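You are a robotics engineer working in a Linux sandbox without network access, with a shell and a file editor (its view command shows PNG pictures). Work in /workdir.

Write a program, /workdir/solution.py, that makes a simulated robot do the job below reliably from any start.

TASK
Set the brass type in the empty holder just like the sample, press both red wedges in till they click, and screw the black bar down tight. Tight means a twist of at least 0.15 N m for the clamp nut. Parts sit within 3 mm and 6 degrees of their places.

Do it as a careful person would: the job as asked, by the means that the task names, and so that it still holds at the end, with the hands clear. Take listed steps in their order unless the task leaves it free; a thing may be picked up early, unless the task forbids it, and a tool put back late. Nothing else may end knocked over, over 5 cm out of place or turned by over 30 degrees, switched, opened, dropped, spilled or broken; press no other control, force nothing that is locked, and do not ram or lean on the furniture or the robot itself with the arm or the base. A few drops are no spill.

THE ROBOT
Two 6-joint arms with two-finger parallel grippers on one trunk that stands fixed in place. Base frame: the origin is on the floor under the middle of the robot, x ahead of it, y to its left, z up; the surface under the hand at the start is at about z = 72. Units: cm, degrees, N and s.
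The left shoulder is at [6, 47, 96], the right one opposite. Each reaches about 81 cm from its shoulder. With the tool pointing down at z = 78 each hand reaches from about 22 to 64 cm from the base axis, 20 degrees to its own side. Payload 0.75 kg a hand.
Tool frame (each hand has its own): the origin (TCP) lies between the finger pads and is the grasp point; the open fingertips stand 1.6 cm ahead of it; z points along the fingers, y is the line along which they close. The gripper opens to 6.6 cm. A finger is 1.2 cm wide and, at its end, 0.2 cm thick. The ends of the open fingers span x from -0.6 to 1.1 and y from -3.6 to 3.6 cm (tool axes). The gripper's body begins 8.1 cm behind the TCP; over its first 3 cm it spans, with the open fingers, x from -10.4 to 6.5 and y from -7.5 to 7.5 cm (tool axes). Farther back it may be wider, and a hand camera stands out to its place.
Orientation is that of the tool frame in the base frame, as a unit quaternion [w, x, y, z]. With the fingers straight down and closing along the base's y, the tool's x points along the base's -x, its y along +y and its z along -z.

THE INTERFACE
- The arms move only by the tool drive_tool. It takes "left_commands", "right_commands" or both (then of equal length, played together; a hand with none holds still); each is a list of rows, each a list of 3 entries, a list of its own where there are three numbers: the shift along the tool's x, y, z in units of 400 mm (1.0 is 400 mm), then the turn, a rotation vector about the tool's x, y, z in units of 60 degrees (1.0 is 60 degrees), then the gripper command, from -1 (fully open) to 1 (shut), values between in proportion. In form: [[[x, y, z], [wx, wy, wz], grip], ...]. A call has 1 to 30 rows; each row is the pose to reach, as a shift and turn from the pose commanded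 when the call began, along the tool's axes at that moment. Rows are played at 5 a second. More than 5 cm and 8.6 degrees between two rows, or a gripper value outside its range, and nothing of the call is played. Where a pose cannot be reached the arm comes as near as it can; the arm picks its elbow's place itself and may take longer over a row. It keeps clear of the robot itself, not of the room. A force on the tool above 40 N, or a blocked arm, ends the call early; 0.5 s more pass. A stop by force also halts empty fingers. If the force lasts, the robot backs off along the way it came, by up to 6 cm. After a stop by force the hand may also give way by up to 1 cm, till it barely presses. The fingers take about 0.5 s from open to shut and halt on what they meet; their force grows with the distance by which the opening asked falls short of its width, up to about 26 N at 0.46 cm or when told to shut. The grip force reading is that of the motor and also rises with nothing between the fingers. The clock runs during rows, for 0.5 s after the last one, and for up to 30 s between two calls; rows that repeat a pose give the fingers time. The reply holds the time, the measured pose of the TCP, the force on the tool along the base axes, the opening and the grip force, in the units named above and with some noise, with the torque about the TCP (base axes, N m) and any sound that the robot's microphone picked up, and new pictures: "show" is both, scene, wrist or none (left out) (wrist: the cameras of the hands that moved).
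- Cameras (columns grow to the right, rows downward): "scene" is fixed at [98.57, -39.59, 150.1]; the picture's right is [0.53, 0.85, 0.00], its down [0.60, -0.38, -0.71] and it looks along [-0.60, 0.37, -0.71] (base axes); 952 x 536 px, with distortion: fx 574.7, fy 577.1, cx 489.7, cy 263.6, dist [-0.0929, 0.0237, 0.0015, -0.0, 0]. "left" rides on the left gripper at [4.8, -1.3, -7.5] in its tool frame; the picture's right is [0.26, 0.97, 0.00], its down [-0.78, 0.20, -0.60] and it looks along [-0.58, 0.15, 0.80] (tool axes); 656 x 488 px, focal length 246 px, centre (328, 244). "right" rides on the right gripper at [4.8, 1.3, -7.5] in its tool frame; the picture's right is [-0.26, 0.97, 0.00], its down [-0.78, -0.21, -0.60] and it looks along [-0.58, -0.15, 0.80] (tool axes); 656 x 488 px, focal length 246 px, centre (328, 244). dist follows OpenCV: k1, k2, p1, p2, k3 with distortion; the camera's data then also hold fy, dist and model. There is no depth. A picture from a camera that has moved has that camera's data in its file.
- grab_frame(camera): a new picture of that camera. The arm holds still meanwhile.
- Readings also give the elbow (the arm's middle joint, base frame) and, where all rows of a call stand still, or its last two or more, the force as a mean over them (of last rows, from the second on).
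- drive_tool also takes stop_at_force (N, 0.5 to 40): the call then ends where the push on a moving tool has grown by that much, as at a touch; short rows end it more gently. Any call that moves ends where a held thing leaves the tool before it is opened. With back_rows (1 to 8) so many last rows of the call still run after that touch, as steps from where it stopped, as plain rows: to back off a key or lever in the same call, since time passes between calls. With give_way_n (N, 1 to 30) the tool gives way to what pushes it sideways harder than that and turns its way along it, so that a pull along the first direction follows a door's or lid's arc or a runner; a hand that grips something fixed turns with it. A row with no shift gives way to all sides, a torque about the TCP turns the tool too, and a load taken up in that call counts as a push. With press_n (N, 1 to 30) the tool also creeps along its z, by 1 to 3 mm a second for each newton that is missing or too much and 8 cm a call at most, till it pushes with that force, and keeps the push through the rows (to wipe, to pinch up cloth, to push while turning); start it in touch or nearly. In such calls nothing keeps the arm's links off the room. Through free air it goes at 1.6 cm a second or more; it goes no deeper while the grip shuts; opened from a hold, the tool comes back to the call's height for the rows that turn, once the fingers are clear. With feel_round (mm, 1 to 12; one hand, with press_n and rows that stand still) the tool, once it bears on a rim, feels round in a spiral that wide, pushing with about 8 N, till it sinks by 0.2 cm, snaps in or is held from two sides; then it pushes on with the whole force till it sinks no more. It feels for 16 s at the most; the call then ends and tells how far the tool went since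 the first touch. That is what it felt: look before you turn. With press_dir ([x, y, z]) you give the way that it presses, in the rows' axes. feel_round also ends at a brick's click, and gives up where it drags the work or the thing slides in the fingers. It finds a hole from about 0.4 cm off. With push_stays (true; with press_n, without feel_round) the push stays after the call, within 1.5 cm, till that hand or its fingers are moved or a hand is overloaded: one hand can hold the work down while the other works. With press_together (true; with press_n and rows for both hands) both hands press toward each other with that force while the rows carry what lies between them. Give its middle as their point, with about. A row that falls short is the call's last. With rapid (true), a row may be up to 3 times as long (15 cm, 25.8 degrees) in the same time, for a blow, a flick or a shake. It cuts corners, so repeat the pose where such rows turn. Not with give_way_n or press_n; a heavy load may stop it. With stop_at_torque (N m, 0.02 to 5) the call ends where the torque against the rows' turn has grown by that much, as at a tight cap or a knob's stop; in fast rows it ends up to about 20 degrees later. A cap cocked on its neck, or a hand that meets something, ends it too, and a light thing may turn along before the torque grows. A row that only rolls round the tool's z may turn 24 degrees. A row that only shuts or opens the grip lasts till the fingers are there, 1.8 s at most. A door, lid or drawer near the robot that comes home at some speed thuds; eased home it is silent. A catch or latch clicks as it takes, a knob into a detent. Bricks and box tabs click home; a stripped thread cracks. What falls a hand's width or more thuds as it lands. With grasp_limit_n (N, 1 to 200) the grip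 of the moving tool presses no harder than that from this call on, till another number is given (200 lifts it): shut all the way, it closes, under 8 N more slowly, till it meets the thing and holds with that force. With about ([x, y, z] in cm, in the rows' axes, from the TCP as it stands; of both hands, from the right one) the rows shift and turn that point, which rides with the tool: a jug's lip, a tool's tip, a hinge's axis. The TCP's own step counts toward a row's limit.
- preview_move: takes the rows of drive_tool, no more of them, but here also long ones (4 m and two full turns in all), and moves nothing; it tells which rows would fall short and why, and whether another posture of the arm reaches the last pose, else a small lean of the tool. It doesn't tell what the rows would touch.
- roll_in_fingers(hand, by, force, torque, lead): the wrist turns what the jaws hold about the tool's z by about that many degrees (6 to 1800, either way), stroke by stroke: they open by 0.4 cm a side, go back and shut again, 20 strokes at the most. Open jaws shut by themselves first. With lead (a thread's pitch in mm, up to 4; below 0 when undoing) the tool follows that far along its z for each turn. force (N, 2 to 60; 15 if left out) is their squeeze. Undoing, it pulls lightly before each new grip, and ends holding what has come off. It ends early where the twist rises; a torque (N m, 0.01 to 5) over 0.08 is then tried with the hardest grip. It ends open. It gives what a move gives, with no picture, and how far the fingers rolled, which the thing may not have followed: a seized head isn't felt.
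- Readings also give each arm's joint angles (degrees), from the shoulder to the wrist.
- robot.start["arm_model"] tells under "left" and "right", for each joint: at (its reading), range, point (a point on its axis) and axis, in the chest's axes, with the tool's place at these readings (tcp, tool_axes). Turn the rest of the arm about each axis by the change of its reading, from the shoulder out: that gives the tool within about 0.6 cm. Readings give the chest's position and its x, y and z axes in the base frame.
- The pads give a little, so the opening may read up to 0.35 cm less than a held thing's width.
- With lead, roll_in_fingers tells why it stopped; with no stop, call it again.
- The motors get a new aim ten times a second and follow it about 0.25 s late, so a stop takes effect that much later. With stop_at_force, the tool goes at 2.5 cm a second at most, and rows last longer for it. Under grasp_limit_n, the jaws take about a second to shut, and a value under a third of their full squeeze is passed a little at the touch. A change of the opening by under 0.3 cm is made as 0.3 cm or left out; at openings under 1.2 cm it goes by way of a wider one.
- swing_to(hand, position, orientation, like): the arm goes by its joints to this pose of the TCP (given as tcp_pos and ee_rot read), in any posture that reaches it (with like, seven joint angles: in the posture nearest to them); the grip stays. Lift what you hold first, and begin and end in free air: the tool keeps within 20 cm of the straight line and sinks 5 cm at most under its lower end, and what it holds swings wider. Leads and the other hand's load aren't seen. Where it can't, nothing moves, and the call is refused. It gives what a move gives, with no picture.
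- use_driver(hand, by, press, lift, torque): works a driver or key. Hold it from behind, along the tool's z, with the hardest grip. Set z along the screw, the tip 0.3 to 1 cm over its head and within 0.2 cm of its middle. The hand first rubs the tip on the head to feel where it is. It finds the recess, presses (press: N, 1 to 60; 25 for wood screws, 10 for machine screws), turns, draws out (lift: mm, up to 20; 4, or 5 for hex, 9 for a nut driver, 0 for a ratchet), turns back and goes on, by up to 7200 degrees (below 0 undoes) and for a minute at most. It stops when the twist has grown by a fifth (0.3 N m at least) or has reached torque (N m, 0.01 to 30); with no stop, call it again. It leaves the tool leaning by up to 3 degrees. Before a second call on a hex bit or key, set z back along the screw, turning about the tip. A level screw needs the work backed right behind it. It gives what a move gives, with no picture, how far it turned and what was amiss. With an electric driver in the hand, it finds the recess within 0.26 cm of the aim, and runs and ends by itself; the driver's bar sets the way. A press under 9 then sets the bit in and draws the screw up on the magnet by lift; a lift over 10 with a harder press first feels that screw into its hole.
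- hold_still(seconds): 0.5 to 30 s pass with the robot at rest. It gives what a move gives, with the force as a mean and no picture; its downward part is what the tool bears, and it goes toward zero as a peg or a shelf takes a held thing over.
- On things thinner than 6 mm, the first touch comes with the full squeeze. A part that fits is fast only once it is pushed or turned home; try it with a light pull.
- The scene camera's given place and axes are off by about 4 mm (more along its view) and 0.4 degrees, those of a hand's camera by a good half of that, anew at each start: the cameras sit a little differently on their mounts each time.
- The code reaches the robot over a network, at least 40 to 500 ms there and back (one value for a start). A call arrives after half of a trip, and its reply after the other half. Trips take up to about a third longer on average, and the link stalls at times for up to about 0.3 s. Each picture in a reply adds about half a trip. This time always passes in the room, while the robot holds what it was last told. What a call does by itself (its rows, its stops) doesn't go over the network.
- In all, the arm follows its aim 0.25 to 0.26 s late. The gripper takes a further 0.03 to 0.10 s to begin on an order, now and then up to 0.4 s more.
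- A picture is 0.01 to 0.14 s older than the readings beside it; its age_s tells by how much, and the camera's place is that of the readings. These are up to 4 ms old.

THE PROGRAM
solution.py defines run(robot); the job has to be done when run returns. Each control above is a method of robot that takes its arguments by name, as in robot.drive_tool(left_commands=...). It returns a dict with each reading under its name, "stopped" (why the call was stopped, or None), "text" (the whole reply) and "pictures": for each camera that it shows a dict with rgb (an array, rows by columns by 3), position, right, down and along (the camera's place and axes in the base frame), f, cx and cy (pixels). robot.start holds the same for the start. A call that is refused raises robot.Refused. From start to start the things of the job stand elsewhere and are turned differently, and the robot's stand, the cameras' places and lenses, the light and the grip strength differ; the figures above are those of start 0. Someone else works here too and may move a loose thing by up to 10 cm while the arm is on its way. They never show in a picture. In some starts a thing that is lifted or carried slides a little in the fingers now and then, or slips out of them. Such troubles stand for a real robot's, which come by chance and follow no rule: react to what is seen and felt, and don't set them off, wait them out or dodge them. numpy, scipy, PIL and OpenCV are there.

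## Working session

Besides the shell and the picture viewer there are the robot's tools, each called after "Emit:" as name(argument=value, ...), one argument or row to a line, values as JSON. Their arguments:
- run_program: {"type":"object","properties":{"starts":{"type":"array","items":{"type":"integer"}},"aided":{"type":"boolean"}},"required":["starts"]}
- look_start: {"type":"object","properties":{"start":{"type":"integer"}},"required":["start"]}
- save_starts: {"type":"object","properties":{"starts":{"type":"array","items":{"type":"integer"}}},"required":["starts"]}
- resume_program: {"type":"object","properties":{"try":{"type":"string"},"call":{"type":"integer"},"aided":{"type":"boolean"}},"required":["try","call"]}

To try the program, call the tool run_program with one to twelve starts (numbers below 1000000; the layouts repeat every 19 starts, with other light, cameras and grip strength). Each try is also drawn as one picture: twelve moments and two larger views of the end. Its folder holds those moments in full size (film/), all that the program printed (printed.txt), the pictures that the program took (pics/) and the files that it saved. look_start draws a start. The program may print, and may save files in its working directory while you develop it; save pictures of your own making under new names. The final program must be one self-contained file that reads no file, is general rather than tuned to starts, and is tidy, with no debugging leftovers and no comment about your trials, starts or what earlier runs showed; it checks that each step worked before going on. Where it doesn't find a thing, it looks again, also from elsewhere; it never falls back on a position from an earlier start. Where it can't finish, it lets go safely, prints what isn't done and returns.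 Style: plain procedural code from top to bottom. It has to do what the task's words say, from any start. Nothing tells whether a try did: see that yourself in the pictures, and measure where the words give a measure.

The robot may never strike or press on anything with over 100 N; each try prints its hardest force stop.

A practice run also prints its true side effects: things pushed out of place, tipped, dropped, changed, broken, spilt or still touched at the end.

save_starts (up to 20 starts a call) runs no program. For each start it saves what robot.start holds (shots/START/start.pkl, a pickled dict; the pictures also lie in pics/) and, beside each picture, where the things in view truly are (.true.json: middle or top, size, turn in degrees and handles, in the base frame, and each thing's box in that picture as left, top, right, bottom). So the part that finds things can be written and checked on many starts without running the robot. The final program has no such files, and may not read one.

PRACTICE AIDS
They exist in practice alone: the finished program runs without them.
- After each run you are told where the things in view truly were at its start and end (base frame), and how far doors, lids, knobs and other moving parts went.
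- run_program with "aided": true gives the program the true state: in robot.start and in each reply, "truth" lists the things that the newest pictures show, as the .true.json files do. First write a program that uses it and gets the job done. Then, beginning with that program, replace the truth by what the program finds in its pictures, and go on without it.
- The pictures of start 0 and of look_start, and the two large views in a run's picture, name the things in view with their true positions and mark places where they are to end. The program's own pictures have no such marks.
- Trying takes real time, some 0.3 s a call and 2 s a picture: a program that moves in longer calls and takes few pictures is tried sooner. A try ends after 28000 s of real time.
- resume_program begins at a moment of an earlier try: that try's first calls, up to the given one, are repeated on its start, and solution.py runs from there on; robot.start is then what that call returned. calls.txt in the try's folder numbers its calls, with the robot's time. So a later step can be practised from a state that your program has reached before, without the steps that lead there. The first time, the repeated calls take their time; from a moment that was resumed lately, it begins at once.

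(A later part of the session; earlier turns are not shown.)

```bash
cd /workdir; cat src/30*; cat src/40*
```

```text
# ---------------------------------------------------------------- cameras and edges

MOUNT = {"left": frame((4.765, -1.275, -7.44), Rotation.from_matrix(
             np.transpose([[.2553, .9669, 0], [-.7757, .2047, -.597], [-.577, .1525, .8024]])).as_matrix()),
         "right": frame((4.765, 1.275, -7.44), Rotation.from_matrix(
             np.transpose([[-.2553, .9669, 0], [-.7757, -.2047, -.597], [-.577, -.1525, .8024]])).as_matrix())}
# A finger's cross-sections: height along the tool, its span in x, and its span outward from the opening.
FINGER = np.array([[1.75, -.35, .8, -.1, .2], [-2.7, -.8, 1.65, .3, 1.75], [-3.9, -1, 2.4, .4, 2.4],
                   [-4.7, -1.1, 2.65, .5, 2.7], [-5.7, -1.2, 2.55, .5, 2.7], [-7, -1.2, 2.1, .5, 2.7]])


def finger_corners(opening, side):
    return np.array([[(x, side * (y + opening / 2), z) for x, y in ((x0, y0), (x1, y0), (x1, y1), (x0, y1))]
                     for z, x0, x1, y0, y1 in FINGER])


def make_view(picture, hand=None):
    view = Record(hand=hand, image=picture["rgb"].astype(np.float32), dist=picture.get("dist"),
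                  focal=np.array([picture["f"], picture.get("fy", picture["f"])]),
                  centre=np.array([picture["cx"], picture["cy"]]) - .5)
    view.hidden = np.zeros(view.image.shape[:2], np.uint8)
    if hand is None:
        axes = np.transpose([picture["right"], picture["down"], picture["along"]])
        view.pose = frame(picture["position"], Rotation.from_matrix(axes).as_matrix())
        return view
    view.joints, view.opening = state.joints[hand], state.opening[hand]
    view.pose = state.model.arms[hand].mount
    for side in (-1, 1):
        rings = project(view, finger_corners(view.opening, side)).clip(-3000, 3000).astype(np.int32)
        for pair in zip(rings, rings[1:]):
            cv2.fillConvexPoly(view.hidden, cv2.convexHull(np.vstack(pair)), 1)
    view.hidden = cv2.dilate(view.hidden, np.ones((9, 9), np.uint8))
    view.pose = tool_pose(hand, view.joints) @ view.pose
    return view


def snap(hand):
    play(hand, [state.aim[hand]], show="wrist")
    return make_view(state.reply["pictures"][hand], hand)


def project(view, points, pose=None):
    pose = view.pose if pose is None else pose
    seen = (points - pose[:3, 3]) @ pose[:3, :3]
    flat = seen[..., :2] / np.maximum(seen[..., 2:], .05)
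    if view.dist is not None:
        k1, k2, p1, p2, _ = view.dist
        x, y = flat[..., :1], flat[..., 1:]
        r2 = np.minimum(x * x + y * y, 3)
        flat = flat * (1 + k1 * r2 + k2 * r2 * r2) + np.concatenate(
            [2 * p1 * x * y + p2 * (r2 + 2 * x * x), p1 * (r2 + 2 * y * y) + 2 * p2 * x * y], -1)
    return flat * view.focal + view.centre


def sample(image, pixels):
    pixels = np.asarray(pixels, np.float32)
    return cv2.remap(image, pixels[..., 0], pixels[..., 1], cv2.INTER_LINEAR)


def in_sight(view, pixels, margin=4):
    height, width = view.hidden.shape
    inside = np.clip(pixels, margin, [width - 1 - margin, height - 1 - margin])
    whole = inside.round().astype(int)
    return (inside == pixels).all(-1) & (view.hidden[whole[..., 1], whole[..., 0]] == 0)


def on_plane(pose, rays, height=0.):
    rays = rays @ pose[:3, :3].T
    return pose[:3, 3] + rays * (height - pose[2, 3]) / rays[..., 2:]


def box(pose, low, high):
    """A solid box: the pose of its middle and its half sizes."""
    return pose @ frame(np.add(low, high) / 2), np.subtract(high, low) / 2


def behind(eye, points, boxes, margin=-.01):
    """Which points are hidden from the eye by any of the boxes."""
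    hidden = np.zeros(len(points), bool)
    for pose, half in boxes:
        start = (eye - pose[:3, 3]) @ pose[:3, :3]
        ray = (points - eye) @ pose[:3, :3] + 1e-9
        a, b = (-half - margin - start) / ray, (half + margin - start) / ray
        enter, leave = np.minimum(a, b).max(1), np.maximum(a, b).min(1)
        hidden |= (enter < leave) & (enter < 1) & (leave > 0)
    return hidden


def edge_points(corners, colour, spacing=.25, closed=True):
    """Rows of point, direction and the colour that grows toward the left, along a line of corners."""
    corners = np.array(corners, float)
    rows = []
    for a, b in list(zip(corners, np.roll(corners, -1, 0)))[:None if closed else -1]:
        count = max(1, int(size(b - a) / spacing))
        for share in (np.arange(count) + .5) / count:
            rows.append([*(a + share * (b - a)), *((b - a) / size(b - a)), *colour])
    return np.array(rows)


def rectangle(x0, x1, y0, y1, z):
    return [(x0, y0, z), (x1, y0, z), (x1, y1, z), (x0, y1, z)]


def circle(x, y, z, radius, count=24):
    return turn(2, np.arange(count) * 360 / count)[:, :3, 0] * radius + (x, y, z)


def grid(x0, x1, y0, y1, z, spacing):
    return np.stack(np.meshgrid(np.arange(x0, x1 + spacing / 2, spacing), np.arange(y0, y1 + spacing / 2, spacing), z,
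                                indexing="ij"), -1)[:, :, 0]


# How an edge shows: as a step in a given colour, as a dark line, or as a step of any sign.
STEP, LINE, ANY = 0, 1, 2
CONTRAST = (.55, .45, .45, ANY)


def find_edges(view, pose, edges, reach):
    """Searches across each edge. Gives its pixel, the normal there and the strength found."""
    points = carry(pose, edges[:, :3])
    pixels = project(view, points)
    along = project(view, points + .01 * edges[:, 3:6] @ pose[:3, :3].T) - pixels
    along /= size(along)[:, None] + 1e-9
    normal = along[:, ::-1] * [1, -1]
    offsets = np.arange(-reach - 1.5, reach + 1.6, .5)
    line = pixels[:, None] + offsets[None, :, None] * normal[:, None]
    colours = sum(sample(view.image, line + side * along[:, None]) for side in (-1.5, -.5, .5, 1.5)) / 4
    profile = (colours * edges[:, None, 6:9]).sum(-1)
    kind = edges[:, 9:]
    strength = np.select([kind == STEP, kind == LINE],
                         [profile[:, 4:] - profile[:, :-4], profile[:, 4:] + profile[:, :-4] - 2 * profile[:, 2:-2]],
                         size((colours[:, 4:] - colours[:, :-4]) * edges[:, None, 6:9]))
    offsets = offsets[2:-2]
    inner = strength[:, 1:-1]
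    peaks = (inner >= strength[:, :-2]) & (inner >= strength[:, 2:])
    best = (peaks * np.sqrt(inner.clip(0)) * np.exp(-.5 * (offsets[1:-1] / reach)**2)).argmax(1) + 1
    a, b, c = (strength[np.arange(len(best)), best + i] for i in (-1, 0, 1))
    found = pixels + (offsets[best] + .25 * np.clip((a - c) / (a - 2 * b + c - 1e-6), -2, 2))[:, None] * normal
    return found, normal, np.where((b >= a) & (b >= c) & in_sight(view, found), b, 0)


def prism_edges(outline, low, high, eye, colour, spacing=.12):
    """The edges of an upright prism that face the eye: its outline against the room, and its creases."""
    outline = np.array(outline, float)[:, :2]
    ahead = np.roll(outline, -1, 0) - outline
    sides = (eye[0] - outline[:, 0]) * ahead[:, 1] - (eye[1] - outline[:, 1]) * ahead[:, 0] > 0
    edges = []
    for i, (a, b) in enumerate(zip(outline, outline + ahead)):
        for start, end, left, right in (((*a, high), (*b, high), eye[2] > high, sides[i]),
                                        ((*a, low), (*b, low), sides[i], eye[2] < low),
                                        ((*a, low), (*a, high), sides[i - 1], sides[i])):
            if left != right:
                edges.append(edge_points([start, end] if left else [end, start], colour, spacing, False))
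            elif left and (start[2] == end[2] or ahead[i] @ ahead[i - 1] < .8 * size(ahead[i]) * size(ahead[i - 1])):
                edges.append(edge_points([start, end], CONTRAST, spacing, False))
    return np.vstack(edges)


def carry_edges(pose, edges):
    return np.hstack([carry(pose, edges[:, :3]), edges[:, 3:6] @ pose[:3, :3].T, edges[:, 6:]])

# ---------------------------------------------------------------- finding the holder, calibrating the arms

TABLE_HEIGHT = 72.
HOLDER_X, HOLDER_Y, RIM, FLOOR = 4.8, 12.03, 1.82, 1.2
ROW_X, CHANNEL_HALF, CHANNEL_END = 2.54, 1.46, 6.96
STUD_Y, STUD_RADIUS, STUD_TOP = 10.2, .3, 4.5
MAP_SCALE = 5
MAP = grid(-26, 26, -55, 60, 0., 1 / MAP_SCALE)
# Spreads of what is unknown: the holder's place, the scene camera, and for each arm the joint
# offsets, the joints' flex, the camera's mount and the shoulder.
SPREAD = np.r_[3, 3, .2, .05, .05, 3, .5, .5, .6, .4, .4, .4,
               np.tile(np.r_[[3] * 6, .01, .1, .2, 1, 1, 1, [.15] * 3, [.3] * 3, [.1] * 3, [.15] * 3], 2)]
POSE_NOISE = np.array([.06, .06, .05, .2, .2, .2])


def holder_boxes(pose=np.eye(4)):
    inner, outer = ROW_X - CHANNEL_HALF, ROW_X + CHANNEL_HALF
    spans = [((-HOLDER_X, -HOLDER_Y, 0), (HOLDER_X, HOLDER_Y, FLOOR)), ((-inner, -HOLDER_Y, 0), (inner, HOLDER_Y, RIM))]
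    for side in (-1, 1):
        x0, x1 = sorted((side * outer, side * HOLDER_X))
        y0, y1 = sorted((side * CHANNEL_END, side * HOLDER_Y))
        spans += [((x0, -HOLDER_Y, 0), (x1, HOLDER_Y, RIM)), ((-HOLDER_X, y0, 0), (HOLDER_X, y1, RIM)),
                  ((-STUD_RADIUS, side * STUD_Y - STUD_RADIUS, 0), (STUD_RADIUS, side * STUD_Y + STUD_RADIUS, STUD_TOP))]
    return [box(pose, *span) for span in spans]


def holder_edges(eye):
    """The holder's outline, its channels and the red marks, as they show from the eye."""
    edges = [edge_points(rectangle(-HOLDER_X, HOLDER_X, -HOLDER_Y, HOLDER_Y, RIM), (1, 0, 0, STEP))]
    for x in (-ROW_X, ROW_X):
        top, bottom = (rectangle(x - CHANNEL_HALF, x + CHANNEL_HALF, -CHANNEL_END, CHANNEL_END, z) for z in (RIM, FLOOR))
        facing = [eye[1] + CHANNEL_END, x + CHANNEL_HALF - eye[0], CHANNEL_END - eye[1], eye[0] - x + CHANNEL_HALF]
        for i, ahead in enumerate(facing):
            pair = [i, (i + 1) % 4]
            if ahead * (RIM - FLOOR) / (eye[2] - RIM)**2 > .012:
                edges.append(edge_points(np.array(top)[pair], (-1, 0, 0, STEP), closed=False))
                if i != 2:
                    edges.append(edge_points(np.array(bottom)[pair], (1, 0, 0, STEP), closed=False))
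            elif ahead < 0 and i != 2:
                edges.append(edge_points(np.array(top)[pair], (1, 0, 0, LINE), closed=False))
        edges.append(edge_points(np.roll(rectangle(x - 1, x + 1, 5.4, 6.9, FLOOR), 1, 0), (1, -1, 0, STEP), closed=False))
    edges = np.vstack(edges)
    return edges[~behind(eye, edges[:, :3], holder_boxes())]


def build_model(values):
    site = inverse(nudged(state.site, values[:6]))
    model = Record(scene=site @ nudged(state.scene_given, values[6:12]), arms={})
    for hand, own in zip(HANDS, values[12:].reshape(2, -1)):
        model.arms[hand] = Record(offset=own[:6], flex=own[6:12], mount=nudged(MOUNT[hand], own[12:18]),
                                  shoulder=site @ nudged(SHOULDER[hand], own[18:24]))
    return model


def likeness(picture, pattern):
    pattern = cv2.GaussianBlur(pattern.astype(np.float32), (0, 0), 1)
    return cv2.matchTemplate(picture.astype(np.float32), pattern, cv2.TM_CCOEFF_NORMED).clip(0)


def spot_holder(scene, middle, filled):
    """Finds a bright plate with two red spots at one end, empty or with two rows of brass."""
    x, y, _ = np.moveaxis(grid(-7, 7, -14, 14, 0, .25), -1, 0)
    plate, rows = (abs(x) < HOLDER_X) & (abs(y) < HOLDER_Y), abs(abs(x) - ROW_X) < 1
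    places = grid(-35, 35, -55, 55, 3.3 if filled else 1.5, .25)
    best = (0, None)
    for yaw in range(-24, 25, 3):
        around = middle @ turn(2, yaw)
        red, green, blue = cv2.split(sample(scene.image, project(scene, carry(around, places))))
        score = likeness((red - green - 25).clip(0, 60), rows & (abs(y - 6.15) < .75))**.5
        if filled:
            score *= likeness((np.minimum(red, green) - blue).clip(0, 40), rows & (abs(y + .9) < 6))
        else:
            score *= likeness(np.minimum(red, blue).clip(0, 130), plate)
        i, j = np.unravel_index(score.argmax(), score.shape)
        if score[i, j] > best[0]:
            best = (score[i, j], around @ shift(*places[i + x.shape[0] // 2, j + x.shape[1] // 2, :2]))
    return best


def table_texture(view):
    """The table's paint as seen from above, and where it shows."""
    pixels = project(view, MAP)
    red, green, blue = cv2.split(sample(cv2.GaussianBlur(view.image, (0, 0), 1.3) if view.hand else view.image, pixels))
    eye = view.pose[:3, 3]
    shows = in_sight(view, pixels) & (blue > red - 2) & (red < 150) & (blue > green - 5) & (size(MAP - eye) < 3.2 * eye[2])
    shows = cv2.erode(shows.astype(np.float32), np.ones((3, 3)))
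    paint = np.log(blue + 25) - .6 * np.log(red + 25)
    fine, coarse = (cv2.GaussianBlur(paint * shows, (0, 0), s) / (cv2.GaussianBlur(shows, (0, 0), s) + 1e-3) for s in (.7, 4))
    return (fine - coarse) * shows, shows


def match_texture(view, reference, reach, half=12):
    """Pairs of table points: where the view puts a patch of paint, and where the scene camera does."""
    paint, shows = table_texture(view)
    cover = cv2.blur(shows * reference[1], (2 * half + 1,) * 2)
    edge, pairs = half + reach, []
    for i, j in itertools.product(range(edge, paint.shape[0] - edge, 8), range(edge, paint.shape[1] - edge, 8)):
        patch = paint[i - half:i + half + 1, j - half:j + half + 1]
        if cover[i, j] < .6 or patch.std() < .01:
            continue
        score = cv2.matchTemplate(reference[0][i - edge:i + edge + 1, j - edge:j + edge + 1], patch, cv2.TM_CCORR_NORMED)
        a, b = np.unravel_index(score.argmax(), score.shape)
        if score[a, b] > .5 and 0 < min(a, b) and max(a, b) < 2 * reach:
            step = [index - reach + .5 * (low - high) / (low - 2 * score[a, b] + high - 1e-9)
                    for index, (low, _, high) in ((a, score[a - 1:a + 2, b]), (b, score[a, b - 1:b + 2]))]
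            pairs.append((MAP[i, j], MAP[i, j] + np.r_[step, 0] / MAP_SCALE))
    return np.reshape(pairs, (-1, 2, 3))


def sight_camera(view, rounds, others=()):
    """Moves a view's pose to fit the table's paint and the holder's edges, and keeps that evidence."""
    scene = state.scene
    reference = table_texture(scene)
    for paint_reach, edge_reach in rounds:
        pairs = match_texture(view, reference, paint_reach) if paint_reach else np.zeros((0, 2, 3))
        rays, scene_rays = carry(inverse(view.pose), pairs[:, 0]), carry(inverse(scene.pose), pairs[:, 1])
        edges = holder_edges(view.pose[:3, 3])
        edges = edges[~behind(view.pose[:3, 3], edges[:, :3], others)]
        found, normal, strength = find_edges(view, np.eye(4), edges, max(edge_reach, 1))
        good = (strength > 10) & (edge_reach > 0)

        def misses(step):
            pose = nudged(view.pose, step[:6])
            paint = on_plane(pose, rays) - on_plane(nudged(scene.pose, step[6:]), scene_rays)
            across = ((project(view, edges[good, :3], pose) - found[good]) * normal[good]).sum(1)
            return np.r_[paint[:, :2].ravel() / .07, across / .4]

        for tolerance in (16, 8, 4, 2, 1, 1, 1)[0 if paint_reach > 6 else 2:]:
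            miss, slope = slopes(misses, 12)
            weight = .25 / (1 + (miss / tolerance)**2)
            info, pull = slope.T @ (slope * weight[:, None]), slope.T @ (weight * miss)
            step = -np.linalg.solve(info[:6, :6] + np.diag([2, 2, 2, 1, 1, 1]), pull[:6])
            view.pose = nudged(view.pose, step)
    agreeing = int((abs(miss) < 2).sum())
    if agreeing < 40 or agreeing < .5 * len(miss):
        return False
    noise = np.zeros((12, 12))
    if view.hand:
        swing = np.eye(6)
        swing[:3, 3:] = np.radians(np.cross(np.eye(3), -10 * view.pose[:3, 2])).T
        noise[:6, :6] = swing @ np.diag(POSE_NOISE**2) @ swing.T
    blur = np.linalg.inv(np.eye(12) + info @ noise)
    state.evidence.append(Record(hand=view.hand, joints=getattr(view, "joints", None), pose=view.pose, scene=scene.pose,
                                 info=blur @ info, pull=blur @ (pull + info[:, :6] @ step)))
    return True


def calibrate():
    """Fits the arms' errors, the cameras' errors and the holder's place to all the evidence."""
    evidence = state.evidence
    seen, scenes = np.array([e.pose for e in evidence]), np.array([e.scene for e in evidence])
    info, pull = np.array([e.info for e in evidence]), np.array([e.pull for e in evidence])

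    def misses(step):
        model = build_model(state.values + step * SPREAD)
        poses = np.tile(model.scene, (len(evidence), 1, 1))
        for hand in HANDS:
            own = [i for i, e in enumerate(evidence) if e.hand == hand]
            if own:
                poses[own] = tool_pose(hand, np.array([evidence[i].joints for i in own]), model) @ model.arms[hand].mount
        return np.hstack([gap(seen, poses), gap(scenes, model.scene)])

    for softness in (1e6, 100, 30):
        miss, slope = slopes(misses, len(SPREAD))
        strain = np.einsum("nij,nj->ni", info, miss)
        weight = 1 / (1 + (strain * miss).sum(1) / softness)
        normal = np.einsum("n,nia,nib->ab", weight, slope, info @ slope) + np.eye(len(SPREAD))
        push = np.einsum("n,nia,ni->a", weight, slope, strain + pull) + state.values / SPREAD
        state.values = state.values - np.linalg.solve(normal, push) * SPREAD
    state.model = build_model(state.values)
    state.scene.pose = state.model.scene
    return miss


def begin(robot):
    vars(state).clear()
    state.robot, state.evidence, state.heard = robot, [], ""
    state.joints, state.opening, state.aim = {}, {}, {}
    state.load, state.asked = dict.fromkeys(HANDS, 0.), dict.fromkeys(HANDS, FULL_OPENING)
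    take_readings(robot.start)
    state.scene = make_view(robot.start["pictures"]["scene"])
    state.scene_given = state.scene.pose
    score, state.site = spot_holder(state.scene, shift(50, 0, TABLE_HEIGHT), filled=False)
    state.values = np.zeros(len(SPREAD))
    state.model = build_model(state.values)
    state.scene.pose = state.model.scene
    sight_camera(state.scene, ((0, 4), (0, 2), (0, 2)))
    calibrate()
    return score
```

```bash
cd /workdir; cat src/50*
```

```text
# ---------------------------------------------------------------- the parts

# A part's frame lies in the middle of its underside, as it stands in the holder. A type's x is its width.
WIDTH = {"K": 2.1, "E": 1.8, "P": 1.9, "S": 2., "W": 2.7, "A": 2.3, "R": 2.2, "M": 2.4, "flower": 2.5, "wedge": 1.6}
FOOT_HALF, FOOT_TOP, BODY_HALF, BODY_TOP, GLYPH_TOP = 1.4, .6, 1., 3.1, 3.27
WEDGE_HALF, WEDGE_TOP = 1.05, 2.4
BAR_LENGTH, BAR_HALF, BAR_TOP, BORE = 22.8, 1.35, 1., .36
KNOB_RADIUS, KNOB_FACE, KNOB_TOP = .8, .71, 2.4
NUT_RADIUS, NUT_FACE, NUT_TOP = 1.08, 1.01, 1.3
LETTERS = {  # Outlines of the mirrored letters in tenths of a mm, with the metal on their left.
    "E": "-67 -77 67 -77 67 77 -61 77 -61 51 31 51 31 15 -55 15 -55 -12 31 -12 31 -49 -67 -49",
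    "K": "-82 -77 -39 -77 19 -8 41 -24 41 -77 79 -77 79 77 41 77 41 10 -34 77 -77 77 -7 12",
    "M": "-98 -77 -61 -77 -60 35 -16 -77 17 -77 60 35 61 -77 98 -77 98 77 43 77 0 -35 -43 77 -98 77",
    "W": "-66 -77 -25 -77 0 33 26 -77 67 -77 110 77 73 77 47 -40 20 77 -20 77 -47 -40 -73 77 -110 77",
    "A": "-93 -77 -52 -77 -35 -39 35 -39 52 -77 93 -77 25 77 -25 77, 0 48 25 -12 -25 -12",
    "P": "35 -77 71 -77 71 77 -14 77 -42 72 -60 60 -70 44 -72 20 -60 -5 -44 -17 -24 -23 35 -23,"
         "35 50 35 3 -14 3 -27 9 -33 22 -31 35 -24 45 -10 50",
    "R": "-85 -77 -42 -77 0 -19 46 -19 46 -77 83 -77 83 77 -16 77 -48 72 -67 59 -78 38 -76 18 -62 -3 -40 -14,"
         "46 51 46 8 -16 8 -30 12 -39 22 -39 38 -30 47 -16 51",
    "S": "-58 66 -70 50 -71 40 -38 36 -22 51 9 54 23 50 30 42 30 34 23 26 13 22 -39 12 -59 4 -75 -14 -77 -32 -73 -49 "
         "-54 -67 -24 -77 8 -78 34 -74 59 -62 76 -42 75 -32 42 -28 29 -43 14 -50 -12 -51 -32 -45 -39 -37 -39 -28 "
         "-26 -17 32 -4 57 7 68 24 69 42 63 57 42 72 14 78 -10 79 -34 76"}
GLYPHS = {kind: [np.array(line.split(), float).reshape(-1, 2) / 100 for line in text.split(",")]
          for kind, text in LETTERS.items()}
GLYPHS["flower"] = [circle(*petal, .275, 12)[:, :2] for petal in circle(0, 0, 0, .575, 6)] + [circle(0, 0, 0, .2, 12)[:, :2]]
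SOLIDS = {kind: [((-WIDTH[kind] / 2, -FOOT_HALF, 0), (WIDTH[kind] / 2, FOOT_HALF, FOOT_TOP)),
                 ((-WIDTH[kind] / 2, -BODY_HALF, 0), (WIDTH[kind] / 2, BODY_HALF, BODY_TOP))] for kind in GLYPHS}
SOLIDS["wedge"] = [((-WIDTH["wedge"] / 2, -WEDGE_HALF, 0), (WIDTH["wedge"] / 2, WEDGE_HALF, WEDGE_TOP))]
SOLIDS["nut"] = [((-NUT_RADIUS, -NUT_RADIUS, 0), (NUT_RADIUS, NUT_RADIUS, NUT_TOP))]
SOLIDS["bar"] = [((-BAR_LENGTH / 2, -BAR_HALF, 0), (BAR_LENGTH / 2, BAR_HALF, BAR_TOP)),
                 ((-KNOB_RADIUS, -KNOB_RADIUS, 0), (KNOB_RADIUS, KNOB_RADIUS, KNOB_TOP))]
BRASS, RED, BRIGHTER = (.5, .5, -1, STEP), (1, -.7, -.3, STEP), (.3, .5, .2, STEP)
UPSIDE_DOWN = shift(z=WEDGE_TOP) @ turn(1, 180)
ON_TABLE, ANYHOW = np.array([.3, .3, .02, .2, .2, 8]), np.array([.3, .3, .25, 5, 5, 5])


def part_boxes(kind, pose):
    return [box(pose, *span) for span in SOLIDS[kind]]


def part_corners(kind):
    return np.array([corner for span in SOLIDS[kind] for corner in itertools.product(*zip(*span))])


@functools.cache
def glyph_edges(kind):
    return np.vstack([edge_points(np.c_[line, np.full(len(line), GLYPH_TOP)], BRIGHTER, .12) for line in GLYPHS[kind]])


def part_edges(kind, eye, silhouette=None):
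    """The edges of a part that show from an eye in the part's frame."""
    if kind == "holder":
        return holder_edges(eye)
    if kind == "wedge":
        half = [(.63, 0), (.79, .45), (.79, WEDGE_TOP)]
        upright = turn(0, 90)
        return carry_edges(upright, prism_edges(half + [(-x, z) for x, z in half[::-1]], -WEDGE_HALF, WEDGE_HALF,
                                                carry(inverse(upright), eye), silhouette or RED, .08))
    if kind == "nut":
        return np.vstack([edge_points(circle(0, 0, NUT_TOP, NUT_FACE, 60), CONTRAST),
                          edge_points(circle(0, 0, NUT_TOP, BORE, 30)[::-1], BRIGHTER)])
    if kind == "bar":
        slab = prism_edges(rectangle(-BAR_LENGTH / 2, BAR_LENGTH / 2, -BAR_HALF, BAR_HALF, 0), 0, BAR_TOP, eye, CONTRAST, .3)
        return np.vstack([slab[~behind(eye, slab[:, :3], part_boxes(kind, np.eye(4))[1:])],
                          edge_points(circle(0, 0, KNOB_TOP, KNOB_FACE, 40), (.8, .8, .4, STEP))]
                         + [edge_points(circle(x, 0, BAR_TOP, BORE)[::-1], BRIGHTER) for x in (-STUD_Y, STUD_Y)])
    half = [(FOOT_HALF, 0), (FOOT_HALF, FOOT_TOP), (BODY_HALF, FOOT_TOP), (BODY_HALF, BODY_TOP)]
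    sideways = turn(2, 90) @ turn(0, 90)
    edges = carry_edges(sideways, prism_edges(half + [(-y, z) for y, z in half[::-1]], -WIDTH[kind] / 2, WIDTH[kind] / 2,
                                              carry(inverse(sideways), eye), silhouette or BRASS))
    edges = edges[~behind(eye, edges[:, :3], part_boxes(kind, np.eye(4)))]
    if eye[2] - GLYPH_TOP > .3 * size(eye[:2]):
        edges = np.vstack([edges[edges[:, 2] < BODY_TOP - .01], glyph_edges(kind)])
    return edges


def fit_part(views, kind, pose, spread=ON_TABLE, about=None, others=(), reaches=(4, 2.5, 2), silhouette=None):
    """Moves a part's pose onto the edges in the views, within spreads along the axes of a frame.

    Gives the pose, the share of its visible edges that were found, and how far off they lie.
    """
    about = frame(pose[:3, 3]) if about is None else about
    local, step, spread = inverse(about) @ pose, np.zeros(6), np.array(spread)
    for reach in reaches:
        sights, shown = [], 0
        for view in views:
            eye = view.pose[:3, 3]
            edges = part_edges(kind, carry(inverse(pose), eye), silhouette)
            points = carry(pose, edges[:, :3])
            edges = edges[in_sight(view, project(view, points)) & ~behind(eye, points, others, .05)]
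            if len(edges):
                found, normal, strength = find_edges(view, pose, edges, reach)
                sights.append((view, edges[strength > 9, :3], found[strength > 9], normal[strength > 9]))
                shown += len(edges)
        if shown < 20:
            return pose, 0., 1.

        def misses(change):
            moved = about @ nudged(np.eye(4), (step + change) * spread) @ local
            return np.concatenate([((project(view, carry(moved, points)) - found) * normal).sum(1)
                                   for view, points, found, normal in sights])

        for tolerance in (reach / 2, reach / 4, reach / 4):
            miss, slope = slopes(misses, 6)
            weight = .5 / (1 + (miss / tolerance)**2)
            step = step - np.linalg.solve(slope.T @ (slope * weight[:, None]) + np.eye(6), slope.T @ (weight * miss) + step)
        pose = about @ nudged(np.eye(4), step * spread) @ local
    return pose, (abs(miss) < 1).sum() / shown, float((miss**2).clip(0, 1).sum() / (len(miss) + 1e-6))


def best_fit(views, kind, guesses, spread, others):
    """The score and the pose of the best fit of a part, out of several guesses."""
    fits = [fit_part(views, kind, guess, spread, others=others, reaches=(10, 6, 3, 2),
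                     silhouette=None if kind == "wedge" else CONTRAST) for guess in guesses]
    return max(((share * (1 - misfit), pose) for pose, share, misfit in fits), key=lambda fit: fit[0], default=(0., None))


@functools.cache
def face_drawing(kind):
    drawing = np.zeros((161, 161), np.uint8)
    lines = GLYPHS.get(kind) or [circle(0, 0, 0, radius)[:, :2] for radius in (NUT_FACE, BORE)]
    cv2.fillPoly(drawing, [((line * 50 + 80) * 16).astype(np.int32) for line in lines], 255, cv2.LINE_AA, 4)
    return cv2.GaussianBlur(drawing.astype(np.float32), (0, 0), 3)


def standardized(values):
    values = values - values.mean(-1, keepdims=True)
    return values / (size(values)[..., None] + 1e-6)


def face_match(view, kind, pose):
    """How well the top of a type or nut shows its pattern; 0 where it is out of sight."""
    if kind == "nut":
        points = grid(-1, 1, -1, 1, NUT_TOP, .07)
        points = points[size(points[..., :2]) < 1]
    else:
        points = grid(.1 - WIDTH[kind] / 2, WIDTH[kind] / 2 - .1, -.9, .9, GLYPH_TOP, .06).reshape(-1, 3)
    pixels = project(view, carry(pose, points))
    shows = in_sight(view, pixels)
    if shows.mean() < .75:
        return 0.
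    seen, drawn = sample(view.image, pixels[None, shows])[0], sample(face_drawing(kind), points[None, shows, :2] * 50 + 80)[0]
    return float(standardized(seen @ BRIGHTER[:3]) @ standardized(drawn))


def spot_faces(view, kinds, level, zone, others=()):
    """Finds upright types or nuts that stand at a level, by the patterns on their tops."""
    top = NUT_TOP if kinds == ["nut"] else GLYPH_TOP
    places = grid(*zone, level + top, 1 / 7)
    pixels, eye = project(view, places), view.pose[:3, 3]
    picture = sample(view.image, pixels) @ np.float32(BRIGHTER[:3])
    shows = in_sight(view, pixels) & (size(places - eye) < min(36, 2 * (eye[2] - level - top)))
    contrast = cv2.blur(picture**2, (11, 11)) - cv2.blur(picture, (11, 11))**2
    rows, columns = np.nonzero((cv2.erode(shows.astype(np.uint8), np.ones((13, 13))) > 0)[7:-7, 7:-7] & (contrast > 150)[7:-7, 7:-7])
    patch = grid(-1, 1, -1, 1, 0, 1 / 7)
    disc = size(patch) < 1.03
    choices = list(itertools.product(kinds, range(0, 360 if top == GLYPH_TOP else 1, 10)))
    patterns = np.array([sample(face_drawing(kind), carry(turn(2, -yaw), patch)[..., :2] * 50 + 80)[disc] for kind, yaw in choices])
    patches = np.lib.stride_tricks.sliding_window_view(picture, (15, 15))[rows, columns][:, disc]
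    scores = standardized(patches) @ standardized(patterns).T
    places, best, finds = places[rows + 7, columns + 7] - (0, 0, top), scores.max(1), []
    while len(best) and best.max() > .6:
        place = places[best.argmax()]
        near = np.flatnonzero(size(places - place) < .45)
        best[size(places - place) < .5] = 0
        if behind(eye, place[None] + (0, 0, top), others)[0]:
            continue
        ranks, trials = scores[near].max(0), []
        while len(trials) < 4 and ranks.max() > scores[near].max() - .2:
            kind, yaw = choices[ranks.argmax()]
            pose = frame(places[near[scores[near, ranks.argmax()].argmax()]]) @ turn(2, yaw)
            pose, share, _ = fit_part([view], kind, pose, others=others, reaches=(2.5, 2))
            trials.append(Record(kind=kind, pose=pose, share=share, match=face_match(view, kind, pose)))
            ranks[[kind == other and abs((angle - yaw + 180) % 360 - 180) < 45 for other, angle in choices]] = -1
        find = max(trials, key=lambda trial: trial.match)
        if find.match > .72 and find.share > (.75 if find.kind == "nut" else .3 if find.match > .85 else .55):
            finds.append(find)
            best[size(places - place) < 1.4] = 0
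    return finds


def resting_poses(kind):
    """A part's poses on the table, each with its middle over the origin: upright, and on each of its four sides."""
    lean = 90 + np.degrees(np.arctan2(FOOT_HALF - BODY_HALF, BODY_TOP - FOOT_TOP)) * (kind in GLYPHS)
    tips = [np.eye(4), turn(1, 90), turn(0, lean), turn(1, -90), turn(0, -lean)]
    corners = [carry(tip, part_corners(kind)) for tip in tips]
    return [shift(*-(c.max(0) + c.min(0))[:2] / 2, -c[:, 2].min()) @ tip for tip, c in zip(tips, corners)]


def draw_boxes(picture, view, boxes, corner=(0, 0)):
    signs = np.array(list(itertools.product((-1, 1), repeat=3)))
    for pose, half in boxes:
        points = carry(pose, signs * half)
        if carry(inverse(view.pose), points)[:, 2].min() > 1:
            hull = cv2.convexHull((16 * (project(view, points) - corner)).astype(np.int32))
            cv2.fillConvexPoly(picture, hull, 1, shift=4)
    return picture


def tint(view, kind):
    """Where a view shows the red of a wedge, or the brass of a type."""
    red, green, blue = cv2.split(cv2.GaussianBlur(view.image, (0, 0), .8))
    if kind == "wedge":
        return np.minimum(red - 1.5 * green - 5, blue + 25 - .8 * green).clip(0, 12) / 12
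    return np.minimum(np.minimum(red + 12, 1.5 * green) - 1.3 * blue - 12, 2.4 * green - red).clip(0, 12) / 12


def covered(view, others):
    return cv2.dilate(draw_boxes(view.hidden.copy(), view, others), np.ones((5, 5)))


def blots(view, colour, zone, least):
    """The places where a patch of a colour, about as large as a part, shows over the table."""
    places, eye = grid(*zone, 1., .25), view.pose[:3, 3]
    cover = cv2.GaussianBlur(sample(colour, project(view, places)) * (size(places - eye) < min(36, 2 * eye[2])), (0, 0), 3)
    while cover.max() > least:
        place = places[np.unravel_index(cover.argmax(), cover.shape)]
        cover[size(places - place) < 2.2] = 0
        yield place


def spot_wedges(view, zone, others=()):
    """Finds wedges on the table by their red outlines."""
    colour, finds = tint(view, "wedge") * (1 - covered(view, others)), []
    for place in blots(view, colour, zone, .62):
        centre = project(view, place)
        half = int(2.8 * view.focal[0] / carry(inverse(view.pose), place)[2])
        slack, corner = half // 3, centre.round() - half
        window = cv2.getRectSubPix(colour, (2 * (half + slack) + 1,) * 2, tuple(corner + half))
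        trials = []
        for rest in resting_poses("wedge")[:3]:
            best = (0, None)
            for yaw in range(0, 180, 10):
                pose = shift(*place[:2]) @ turn(2, yaw) @ rest
                score = likeness(window, draw_boxes(np.zeros((2 * half + 1,) * 2, np.uint8), view, part_boxes("wedge", pose), corner))
                if score.max() > best[0]:
                    offset = np.array(np.unravel_index(score.argmax(), score.shape))[::-1] - slack
                    rays = np.c_[([centre, centre + offset] - view.centre) / view.focal, [1, 1]]
                    best = (score.max(), frame(np.diff(on_plane(view.pose, rays, 1.), axis=0)[0]) @ pose)
            if best[0] > .6:
                pose, share, _ = fit_part([view], "wedge", best[1], others=others, reaches=(3, 2, 2))
                trials.append(Record(kind="wedge", pose=pose, share=share, match=share * best[0]))
        find = max(trials, key=lambda trial: trial.match, default=None)
        if find and find.share > .65:
            finds.append(find)
    return finds


def stray_poses(views, kind, place, others):
    """Likely poses of a type or wedge that lies anyhow near a place, from where its colour shows in the views."""
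    corners = part_corners(kind)
    centre = (corners.max(0) + corners.min(0)) / 2
    points, maps, random = np.vstack([corners - centre, .6 * (corners - centre)]), [], state.random
    for view in views:
        hidden = covered(view, others)
        colour = cv2.morphologyEx(np.uint8(tint(view, kind) > .5) & 1 - hidden, cv2.MORPH_CLOSE, np.ones((9, 9)))
        outside = cv2.distanceTransform(1 - (colour | hidden), cv2.DIST_L2, 3) * size(view.pose[:3, 3] - place) / view.focal[0]
        maps.append(np.float32(np.sqrt(outside + .05) + .2 * (1 - colour)))
    poses = frame(place + random.normal(0, 1.5, (30000, 3)), Rotation.random(30000, random).as_matrix())
    for scatter in (.6, .4, .25, .15, .1, 0):
        spots = points @ np.swapaxes(poses[:, :3, :3], 1, 2) + poses[:, None, :3, 3]
        costs = sum(sample(cost - cost.max(), project(view, spots)).mean(1) for view, cost in zip(views, maps))
        best = poses[np.argsort(costs - spots[..., 2].min(1).clip(None, 0))[:300]]
        poses = nudged(np.repeat(best, 50, 0), random.normal(0, scatter, (15000, 6)) * [1, 1, 1, 40, 40, 40])
    guesses = []
    while len(best) and len(guesses) < 24:
        guesses += [best[0] @ turn(0, flip) @ turn(2, yaw) @ frame(-centre) for flip in (0, 180) for yaw in range(0, 360, 90)]
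        best = best[abs(np.swapaxes(best[:, :3, :3], 1, 2) @ best[0, :3, :3])[:, [0, 2]].max(2).min(1) < .97]
    return guesses


def which_way_up(view, pose, others=()):
    """Points along a wedge toward its plain end, the longer the clearer the bevel shows."""
    fits = [fit_part([view], "wedge", pose @ flip, ON_TABLE * [1, 1, 3, 2, 2, 1], others=others, reaches=(2.5, 2))
            for flip in (np.eye(4), UPSIDE_DOWN)]
    return pose[:3, 2] * np.clip(fits[1][2] - fits[0][2], -.2, .2) * (max(fits[0][1], fits[1][1]) > .8)


def spot_bar(view, zone, others=()):
    """Finds the bar, a dark grey strip on the blue table."""
    places = grid(zone[0] - 13, zone[1] + 13, zone[2] - 13, zone[3] + 13, BAR_TOP, 1 / 3)
    pixels = project(view, places)
    red, green, blue = cv2.split(sample(view.image, pixels))
    shows = in_sight(view, pixels) & ~behind(view.pose[:3, 3], places.reshape(-1, 3), others).reshape(red.shape)
    grey = np.exp(-(np.log((blue + 15) / (red + 15)) / .14)**2) * (red < 170)
    grey = np.float32(np.where(shows & (size(places - view.pose[:3, 3]) < 2.5 * view.pose[2, 3]), grey - .4, 0))
    scores, yaws = [], range(0, 180, 2)
    for yaw in yaws:
        x, y, _ = np.moveaxis(abs(carry(turn(2, -yaw), grid(-13, 13, -13, 13, 0, 1 / 3))), -1, 0)
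        inside, around = (x < BAR_LENGTH / 2) & (y < BAR_HALF), (x < BAR_LENGTH / 2 + 1.4) & (y < BAR_HALF + 1.4)
        pattern = inside / inside.sum() - (around & ~inside) / (around & ~inside).sum()
        scores.append(cv2.matchTemplate(grey, np.float32(pattern), cv2.TM_CCORR))
    scores, places = np.array(scores), places[39:-39, 39:-39] * (1, 1, 0)
    for _ in range(3):
        k, i, j = np.unravel_index(scores.argmax(), scores.shape)
        pose, share, _ = fit_part([view], "bar", frame(places[i, j]) @ turn(2, yaws[k]), ON_TABLE * [3, 3, 1, 1, 1, 1],
                                      others=others, reaches=(8, 4, 2.5, 2) if view.hand else (3, 2))
        if share > .8 and scores.max() > .3:
            return [Record(kind="bar", pose=pose, share=share, match=share * scores.max())]
        scores[:, size(places - places[i, j]) < 4] = 0
    return []
```

```bash
cd /workdir; cat src/60*
```

```text
# ---------------------------------------------------------------- moving about and looking

# Loose parts are sought in ZONE. The rest of the bench, behind the work and to its sides, is kept clear of.
ZONE = (-18, 14, -48, 54)
BENCH = [box(np.eye(4), (10.5, -38, 0), (60, -14, 3.2)), box(np.eye(4), (11, -14, 0), (60, 26, 2.6)),
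         box(np.eye(4), (8.5, -70, 0), (60, -39, 36)), box(np.eye(4), (18, 33, 0), (60, 70, 60)),
         box(np.eye(4), (26, -70, 0), (60, 70, 60))]
TIP = np.array([.22, 0, 1.75])
PALM = np.vstack([grid(-4, 6.5, -7.5, 7.5, -8.1, 1.5).reshape(-1, 3)[::3], rectangle(-4, 6.5, -7.5, 7.5, -8.1),
                  grid(-10.5, -10.5, -3, 3, -9.5, 1)[0], grid(-11.5, -11.5, -3, 3, -11.6, 1)[0],
                  grid(-7.5, -7.5, -3, 3, -8.8, 1.5)[0], rectangle(-4, 4, -4, 4, -20)])
PARKED = np.array([10, -30, 110, 0, 90, 0.])
TRAVEL_HEIGHT = 6.


def hand_points(opening):
    """Points all over the gripper, in the tool's frame."""
    points = [PALM]
    for side in (-1, 1):
        rings = finger_corners(opening, side)
        rings = np.concatenate([np.linspace(rings[0], rings[1], 8), rings[2:]])
        points += [rings.reshape(-1, 3), ((rings[:, ::2] + rings[:, 1::2]) / 2).reshape(-1, 3)]
    return np.vstack(points)


def all_boxes(parts):
    return [solid for part in parts for solid in part_boxes(part.kind, part.pose)]


def obstacles(without=None):
    return all_boxes(part for part in state.parts if part is not without and not part.hand) + holder_boxes() + state.sample_boxes


def clearance(poses, points, boxes, enough=1.):
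    """For each pose, how far the points that ride on it stay from the table, the bench and the boxes."""
    spots = np.float32(points @ np.swapaxes(poses[:, :3, :3], 1, 2) + poses[:, None, :3, 3])
    least = spots[..., 2].min(1).clip(None, enough)
    low = spots[..., 2] < 5 + enough
    for solids, chosen in ((boxes + BENCH[:2], low), (BENCH[2:], spots[..., 0] > 8 - enough)):
        owners, (x, y, z) = np.nonzero(chosen)[0], spots[chosen].T.copy()
        for pose, half in solids:
            span = abs(pose[:3, :3]) @ half + enough
            near = np.flatnonzero((abs(y - pose[1, 3]) < span[1]) & (abs(x - pose[0, 3]) < span[0]))
            beyond = abs((np.c_[x[near], y[near], z[near]] - pose[:3, 3]) @ pose[:3, :3]) - half
            np.minimum.at(least, owners[near], size(beyond.clip(0)) + beyond.max(1).clip(None, 0))
    return least


def tool_now(hand):
    return tool_pose(hand, state.joints[hand])


def held_by(hand):
    return next((part for part in state.parts if part.hand == hand), None)


def riding_points(hand):
    part = held_by(hand)
    points = hand_points(state.opening[hand])
    return np.vstack([points, carry(inverse(part.grasp), part_corners(part.kind))]) if part else points


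def move(hand, tools, speed=8., forces=(), **options):
    """Moves the tool straight through true poses, pushing at each with a force (N) if given."""
    corners, line, pushes = [tool_now(hand)] + list(tools), [], []
    forces = np.vstack([np.zeros(3), *forces, np.zeros((len(tools) - len(forces), 3))])
    for i in range(len(tools)):
        step = gap(corners[i], corners[i + 1])
        count = int(max(size(step[:3]), size(step[3:]) / 6)) + 1
        line += list(nudged(corners[i], np.arange(1, count + 1)[:, None] / count * step))
        pushes += list(np.linspace(forces[i], forces[i + 1], count + 1)[1:])
    joints = joints_for(hand, np.array(line))
    if joint_room(joints[-1]) < -2:
        raise Trouble("a pose is out of reach")
    path = [q + COMPLIANCE * np.degrees(push @ jacobian(q, TIP)[:3]) / 100
            for q, push in zip(joints, pushes) if joint_room(q) >= -2]
    return follow(hand, path, speed, **options)


def ease(hand):
    """Takes the push off a hand and leaves it where it is."""
    play(hand, [state.joints[hand] - SAG * weight_torques(hand, state.joints[hand])])


def settle(hand, tool, within=(.2, .2, .2), point=TIP, tries=4):
    """Moves on toward a pose till a point of the tool is near enough to its place."""
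    for _ in range(tries):
        if (abs(carry(tool_now(hand), point) - carry(tool, point)) < within).all():
            break
        move(hand, [tool])
    say('settled', _, carry(tool_now(hand), point) - carry(tool, point))  # DEV


def set_jaws(hand, opening, rows=3):
    state.asked[hand] = float(np.clip(opening, 0, FULL_OPENING))
    play(hand, [state.aim[hand]] * rows)


def rise(hand, speed=8.):
    """Lifts the hand and what it holds straight up, above everything on the table."""
    tool = tool_now(hand)
    height = TRAVEL_HEIGHT - carry(tool, riding_points(hand))[:, 2].min()
    if height > .7:
        joints = joints_for(hand, shift(z=np.linspace(0, height, 6)[1:]) @ tool)
        for i in np.flatnonzero(joint_room(joints) < 0):
            joints[i] = (joints[i - 1] if i else state.joints[hand]) - [0, height / 5, 0, 0, 0, 0]
        follow(hand, joints, speed)


def travel(hand, goal):
    """Takes a hand through free air to joint readings; the other hand gets out of the way first."""
    other = HANDS[hand == "left"]
    if goal is not PARKED and abs(state.joints[other] - PARKED).max() > 8:
        travel(other, PARKED)
    rise(hand)
    path, points = np.linspace(state.joints[hand], goal, 17), riding_points(hand)
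    for _ in range(60):
        tools = tool_pose(hand, path[1:-1])
        low = (points @ tools[:, 2, :3].T + tools[:, 2, 3]).min(0) < TRAVEL_HEIGHT + np.minimum(
            2, .08 * abs(goal - path[0]).max()) * np.sin(np.arange(1, 16) * np.pi / 16) - .5
        tight = low | (clearance(tools, points, [], 2.) < 2) | (joint_room(path[1:-1]) < -1)
        if not tight.any():
            break
        path[1:-1, 1] -= np.convolve(tight, [.3, .7, .3], "same").clip(0, 1) * .7
    follow(hand, path[1:], 22., rest=2)


def sight_holder(view, near):
    """Moves a view's pose so that it is exact near a point of the holder, if enough of that shows."""
    others = all_boxes(state.parts)
    pose, share, _ = fit_part([view], "holder", np.eye(4), np.array([.25, .25, .2, .4, .4, .4]), frame(near), others, (12, 7, 4, 2))
    say('holder', share, gap(frame(near), pose @ frame(near)))  # DEV
    if share > .8:
        view.pose = exact = inverse(pose) @ view.pose
        if sight_camera(view, ((3, 2),), others):
            calibrate()
        view.pose = exact


def look(points, weights, distance, favour=lambda eyes: 1):
    """Takes the picture that shows most of the weighted points. Gives it, and how well it shows each."""
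    best, count, random = (0, None), 1500, state.random
    for hand in HANDS:
        mount = state.model.arms[hand].mount
        tools = (turn(2, random.uniform(-180, 180, count)) @ turn(1, 180 - random.uniform(0, 45, count))
                 @ turn(2, random.uniform(-180, 180, count)))
        rays = np.c_[random.uniform(-.4, .4, count), random.uniform(-.65, -.45, count), np.ones(count)]
        aimed = carry(mount, rays / size(rays)[:, None] * distance)
        targets = points[random.choice(len(points), count, p=weights / weights.sum())]
        tools[:, :3, 3] = targets - (tools[:, :3, :3] @ aimed[..., None])[..., 0]
        joints, riding = joints_for(hand, tools), riding_points(hand)
        usable = (joint_room(joints) > 4) & ((riding @ tools[:, 2, :3].T + tools[:, 2, 3]).min(0) > TRAVEL_HEIGHT - .5)
        usable[usable] = clearance(tools[usable], riding, [], 2.5) > 2.4
        cameras, joints = tools[usable] @ mount, joints[usable]
        rays = points - cameras[:, None, :3, 3]
        x, y, z = np.moveaxis(rays @ cameras[:, :3, :3], -1, 0)
        shown = (abs(x) < 1.15 * z) & (y > -.88 * z) & (y < -.3 * z)
        shown = shown * np.clip((-rays[..., 2] / size(rays) - .55) / .3, 0, 1) * np.clip(3.6 - 2.3 * size(rays) / distance, 0, 1)
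        effort = abs(joints - state.joints[hand]).max(1, initial=0) + 60 * (abs(state.joints[hand] - PARKED).max() < 8)
        scores = shown @ weights * favour(cameras[:, :3, 3]) / (1 + effort / 500)
        if scores.max(initial=0) > best[0]:
            best = (scores.max(), hand, joints[scores.argmax()], shown[scores.argmax()])
    if not best[0]:
        raise Trouble("no camera can be brought to see the place")
    travel(*best[1:3])
    view = snap(best[1])
    if sight_camera(view, ((8, 0), (3, 3), (3, 2)), all_boxes(state.parts) + state.sample_boxes):
        calibrate()
    return view, best[3]


def look_closely(place, views, others):
    """Takes a picture of a place, past the other things and from another side than some views."""
    def favour(eyes):
        apart = [size(unit(eyes - place) - unit(view.pose[:3, 3] - place)) for view in views]
        return np.min([np.full(len(eyes), .7)] + apart, 0) * np.where(behind(place, eyes, others, .1), .2, 1)

    view = look(place[None], np.ones(1), 16, favour)[0]
    if (abs(place[:2]) < (HOLDER_X + 2, HOLDER_Y + 2)).all():
        sight_holder(view, place)
    return view


# ---------------------------------------------------------------- knowing where the parts are

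def middle(part):
    return carry(part.pose, (0, 0, SOLIDS[part.kind][-1][1][2] / 2))


def beside_holder(part):
    return size((abs(middle(part)[:2]) - (HOLDER_X, HOLDER_Y)).clip(0))


def in_full_sight(view, part):
    points = carry(part.pose, np.r_[part_corners(part.kind), [(0, 0, 1)]])
    eye, top = view.pose[:3, 3], points[:, 2] > points[:, 2].mean()
    return (in_sight(view, project(view, points), 12).all() and size(points[-1] - eye) < min(27, 1.5 * eye[2])
            and not behind(eye, points[top], obstacles(part)).any())


def take_stock(view, zone=ZONE):
    """Brings the list of loose parts up to date with a view."""
    fixed = holder_boxes() + state.sample_boxes + [
        solid for part in state.parts if part.placed or part.hand for solid in part_boxes(part.kind, part.pose)]
    finds = spot_faces(view, list(GLYPHS), 0, zone, fixed) + spot_faces(view, ["nut"], 0, zone, fixed)
    finds += spot_wedges(view, zone, fixed) + spot_bar(view, ZONE, fixed)
    finds = [find for find in finds if beside_holder(find) > .6]
    loose = [part for part in state.parts if not (part.placed or part.hand) and beside_holder(part) > 0]
    for find in finds:
        find.worth = find.match / size(middle(find) - view.pose[:3, 3])
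        same = [part for part in loose if size(middle(part) - middle(find)) < 1.4 or part.kind == find.kind == "bar"]
        part = same[0] if same else Record(**vars(find), hand=None, placed=False, up=np.zeros(3))
        if not same:
            state.parts.append(part)
        elif find.worth > part.worth or size(middle(part) - middle(find)) > .5:
            vars(part).update(vars(find))
        if part.kind == "wedge":
            part.up = part.pose[:3, 2] * (part.pose[:3, 2] @ (part.up + which_way_up(view, find.pose, fixed)))
            part.pose = part.pose @ UPSIDE_DOWN if part.pose[:3, 2] @ part.up < 0 else part.pose
    for part in loose:
        if all(size(middle(part) - middle(find)) > 1.4 for find in finds) and in_full_sight(view, part):
            if fit_part([view], part.kind, part.pose, others=obstacles(part))[1] < .6:
                state.parts = [other for other in state.parts if other is not part]


def missing():
    return state.wanted - Counter(part.kind for part in state.parts)


def stray_places(view):
    """Where a view shows brass or red that belongs to no known part, if a type or a wedge is missing."""
    marks = [box(shift(x, 6.15, FLOOR), (-1, -.75, 0), (1, .75, .01)) for x in (-ROW_X, ROW_X)]
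    hidden = covered(view, all_boxes(state.parts) + state.sample_boxes + marks + BENCH[:2])
    kinds = {"wedge" if kind == "wedge" else "type" for kind in missing() if kind not in ("bar", "nut")}
    return [place for kind in kinds for place in blots(view, tint(view, kind) * (1 - hidden), ZONE, .45)]


def seek_stray(place):
    """Looks at a place from two sides, for a missing part that has toppled or fallen onto something."""
    views, fits = [], []
    for _ in range(2):
        views.append(look_closely(place + (0, 0, 1), views, obstacles()))
        take_stock(views[-1])
    for kind in missing():
        if kind == "nut":
            zone = (place[0] - 8, place[0] + 8, place[1] - 14, place[1] + 14)
            guesses = [find.pose for view in views for level in (FLOOR, RIM + .5, 3.3, STUD_TOP) for find in spot_faces(view, [kind], level, zone)]
        elif kind == "bar":
            guesses = [shift(z=z) @ state.last_pose for z in np.arange(-7, .5, .7)]
        else:
            guesses = stray_poses(views, kind, place + (0, 0, 1), all_boxes(state.parts) + state.sample_boxes)
        fits.append((*best_fit(views, kind, guesses, ANYHOW, obstacles()), kind))
    score, pose, kind = max(fits, key=lambda fit: fit[0], default=(0, None, None))
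    say('stray', kind, place, score, pose is not None and gap(np.eye(4), pose))  # DEV
    part = Record(kind=kind, pose=pose, hand=None, placed=False, up=np.zeros(3), worth=1.)
    if score > .4 and all(size(middle(part) - middle(other)) > 1.2 for other in state.parts):
        state.parts.append(part)
        state.last_seen = middle(part)


def survey(near=None):
    """Looks over the table, first near a place if one is given, till every part is accounted for."""
    points = grid(ZONE[0] + 3, ZONE[1] - 4, ZONE[2] + 5, ZONE[3] - 6, 2., 2.5).reshape(-1, 3)
    weights = np.ones(len(points)) if near is None else .02 + np.exp(-(size(points - near * (1, 1, 0)) / 10)**2)
    tried = []
    for count in range(24):
        if not missing():
            return
        say('missing', *missing())  # DEV
        view, shown = look(points, weights, 23)
        weights *= 1 - .9 * shown
        take_stock(view)
        places = stray_places(view) if near is not None or count > 7 else []
        if near is not None and count % 6 == 2:
            places, tried = places + [near.clip(None, (99, 99, 2))], []
        for place in places:
            if missing() and all(size(place - old) > 2.5 for old in tried):
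                seek_stray(place)
                tried.append(place)
    if missing():
        raise Trouble("not to be found: " + ", ".join(missing()))
```

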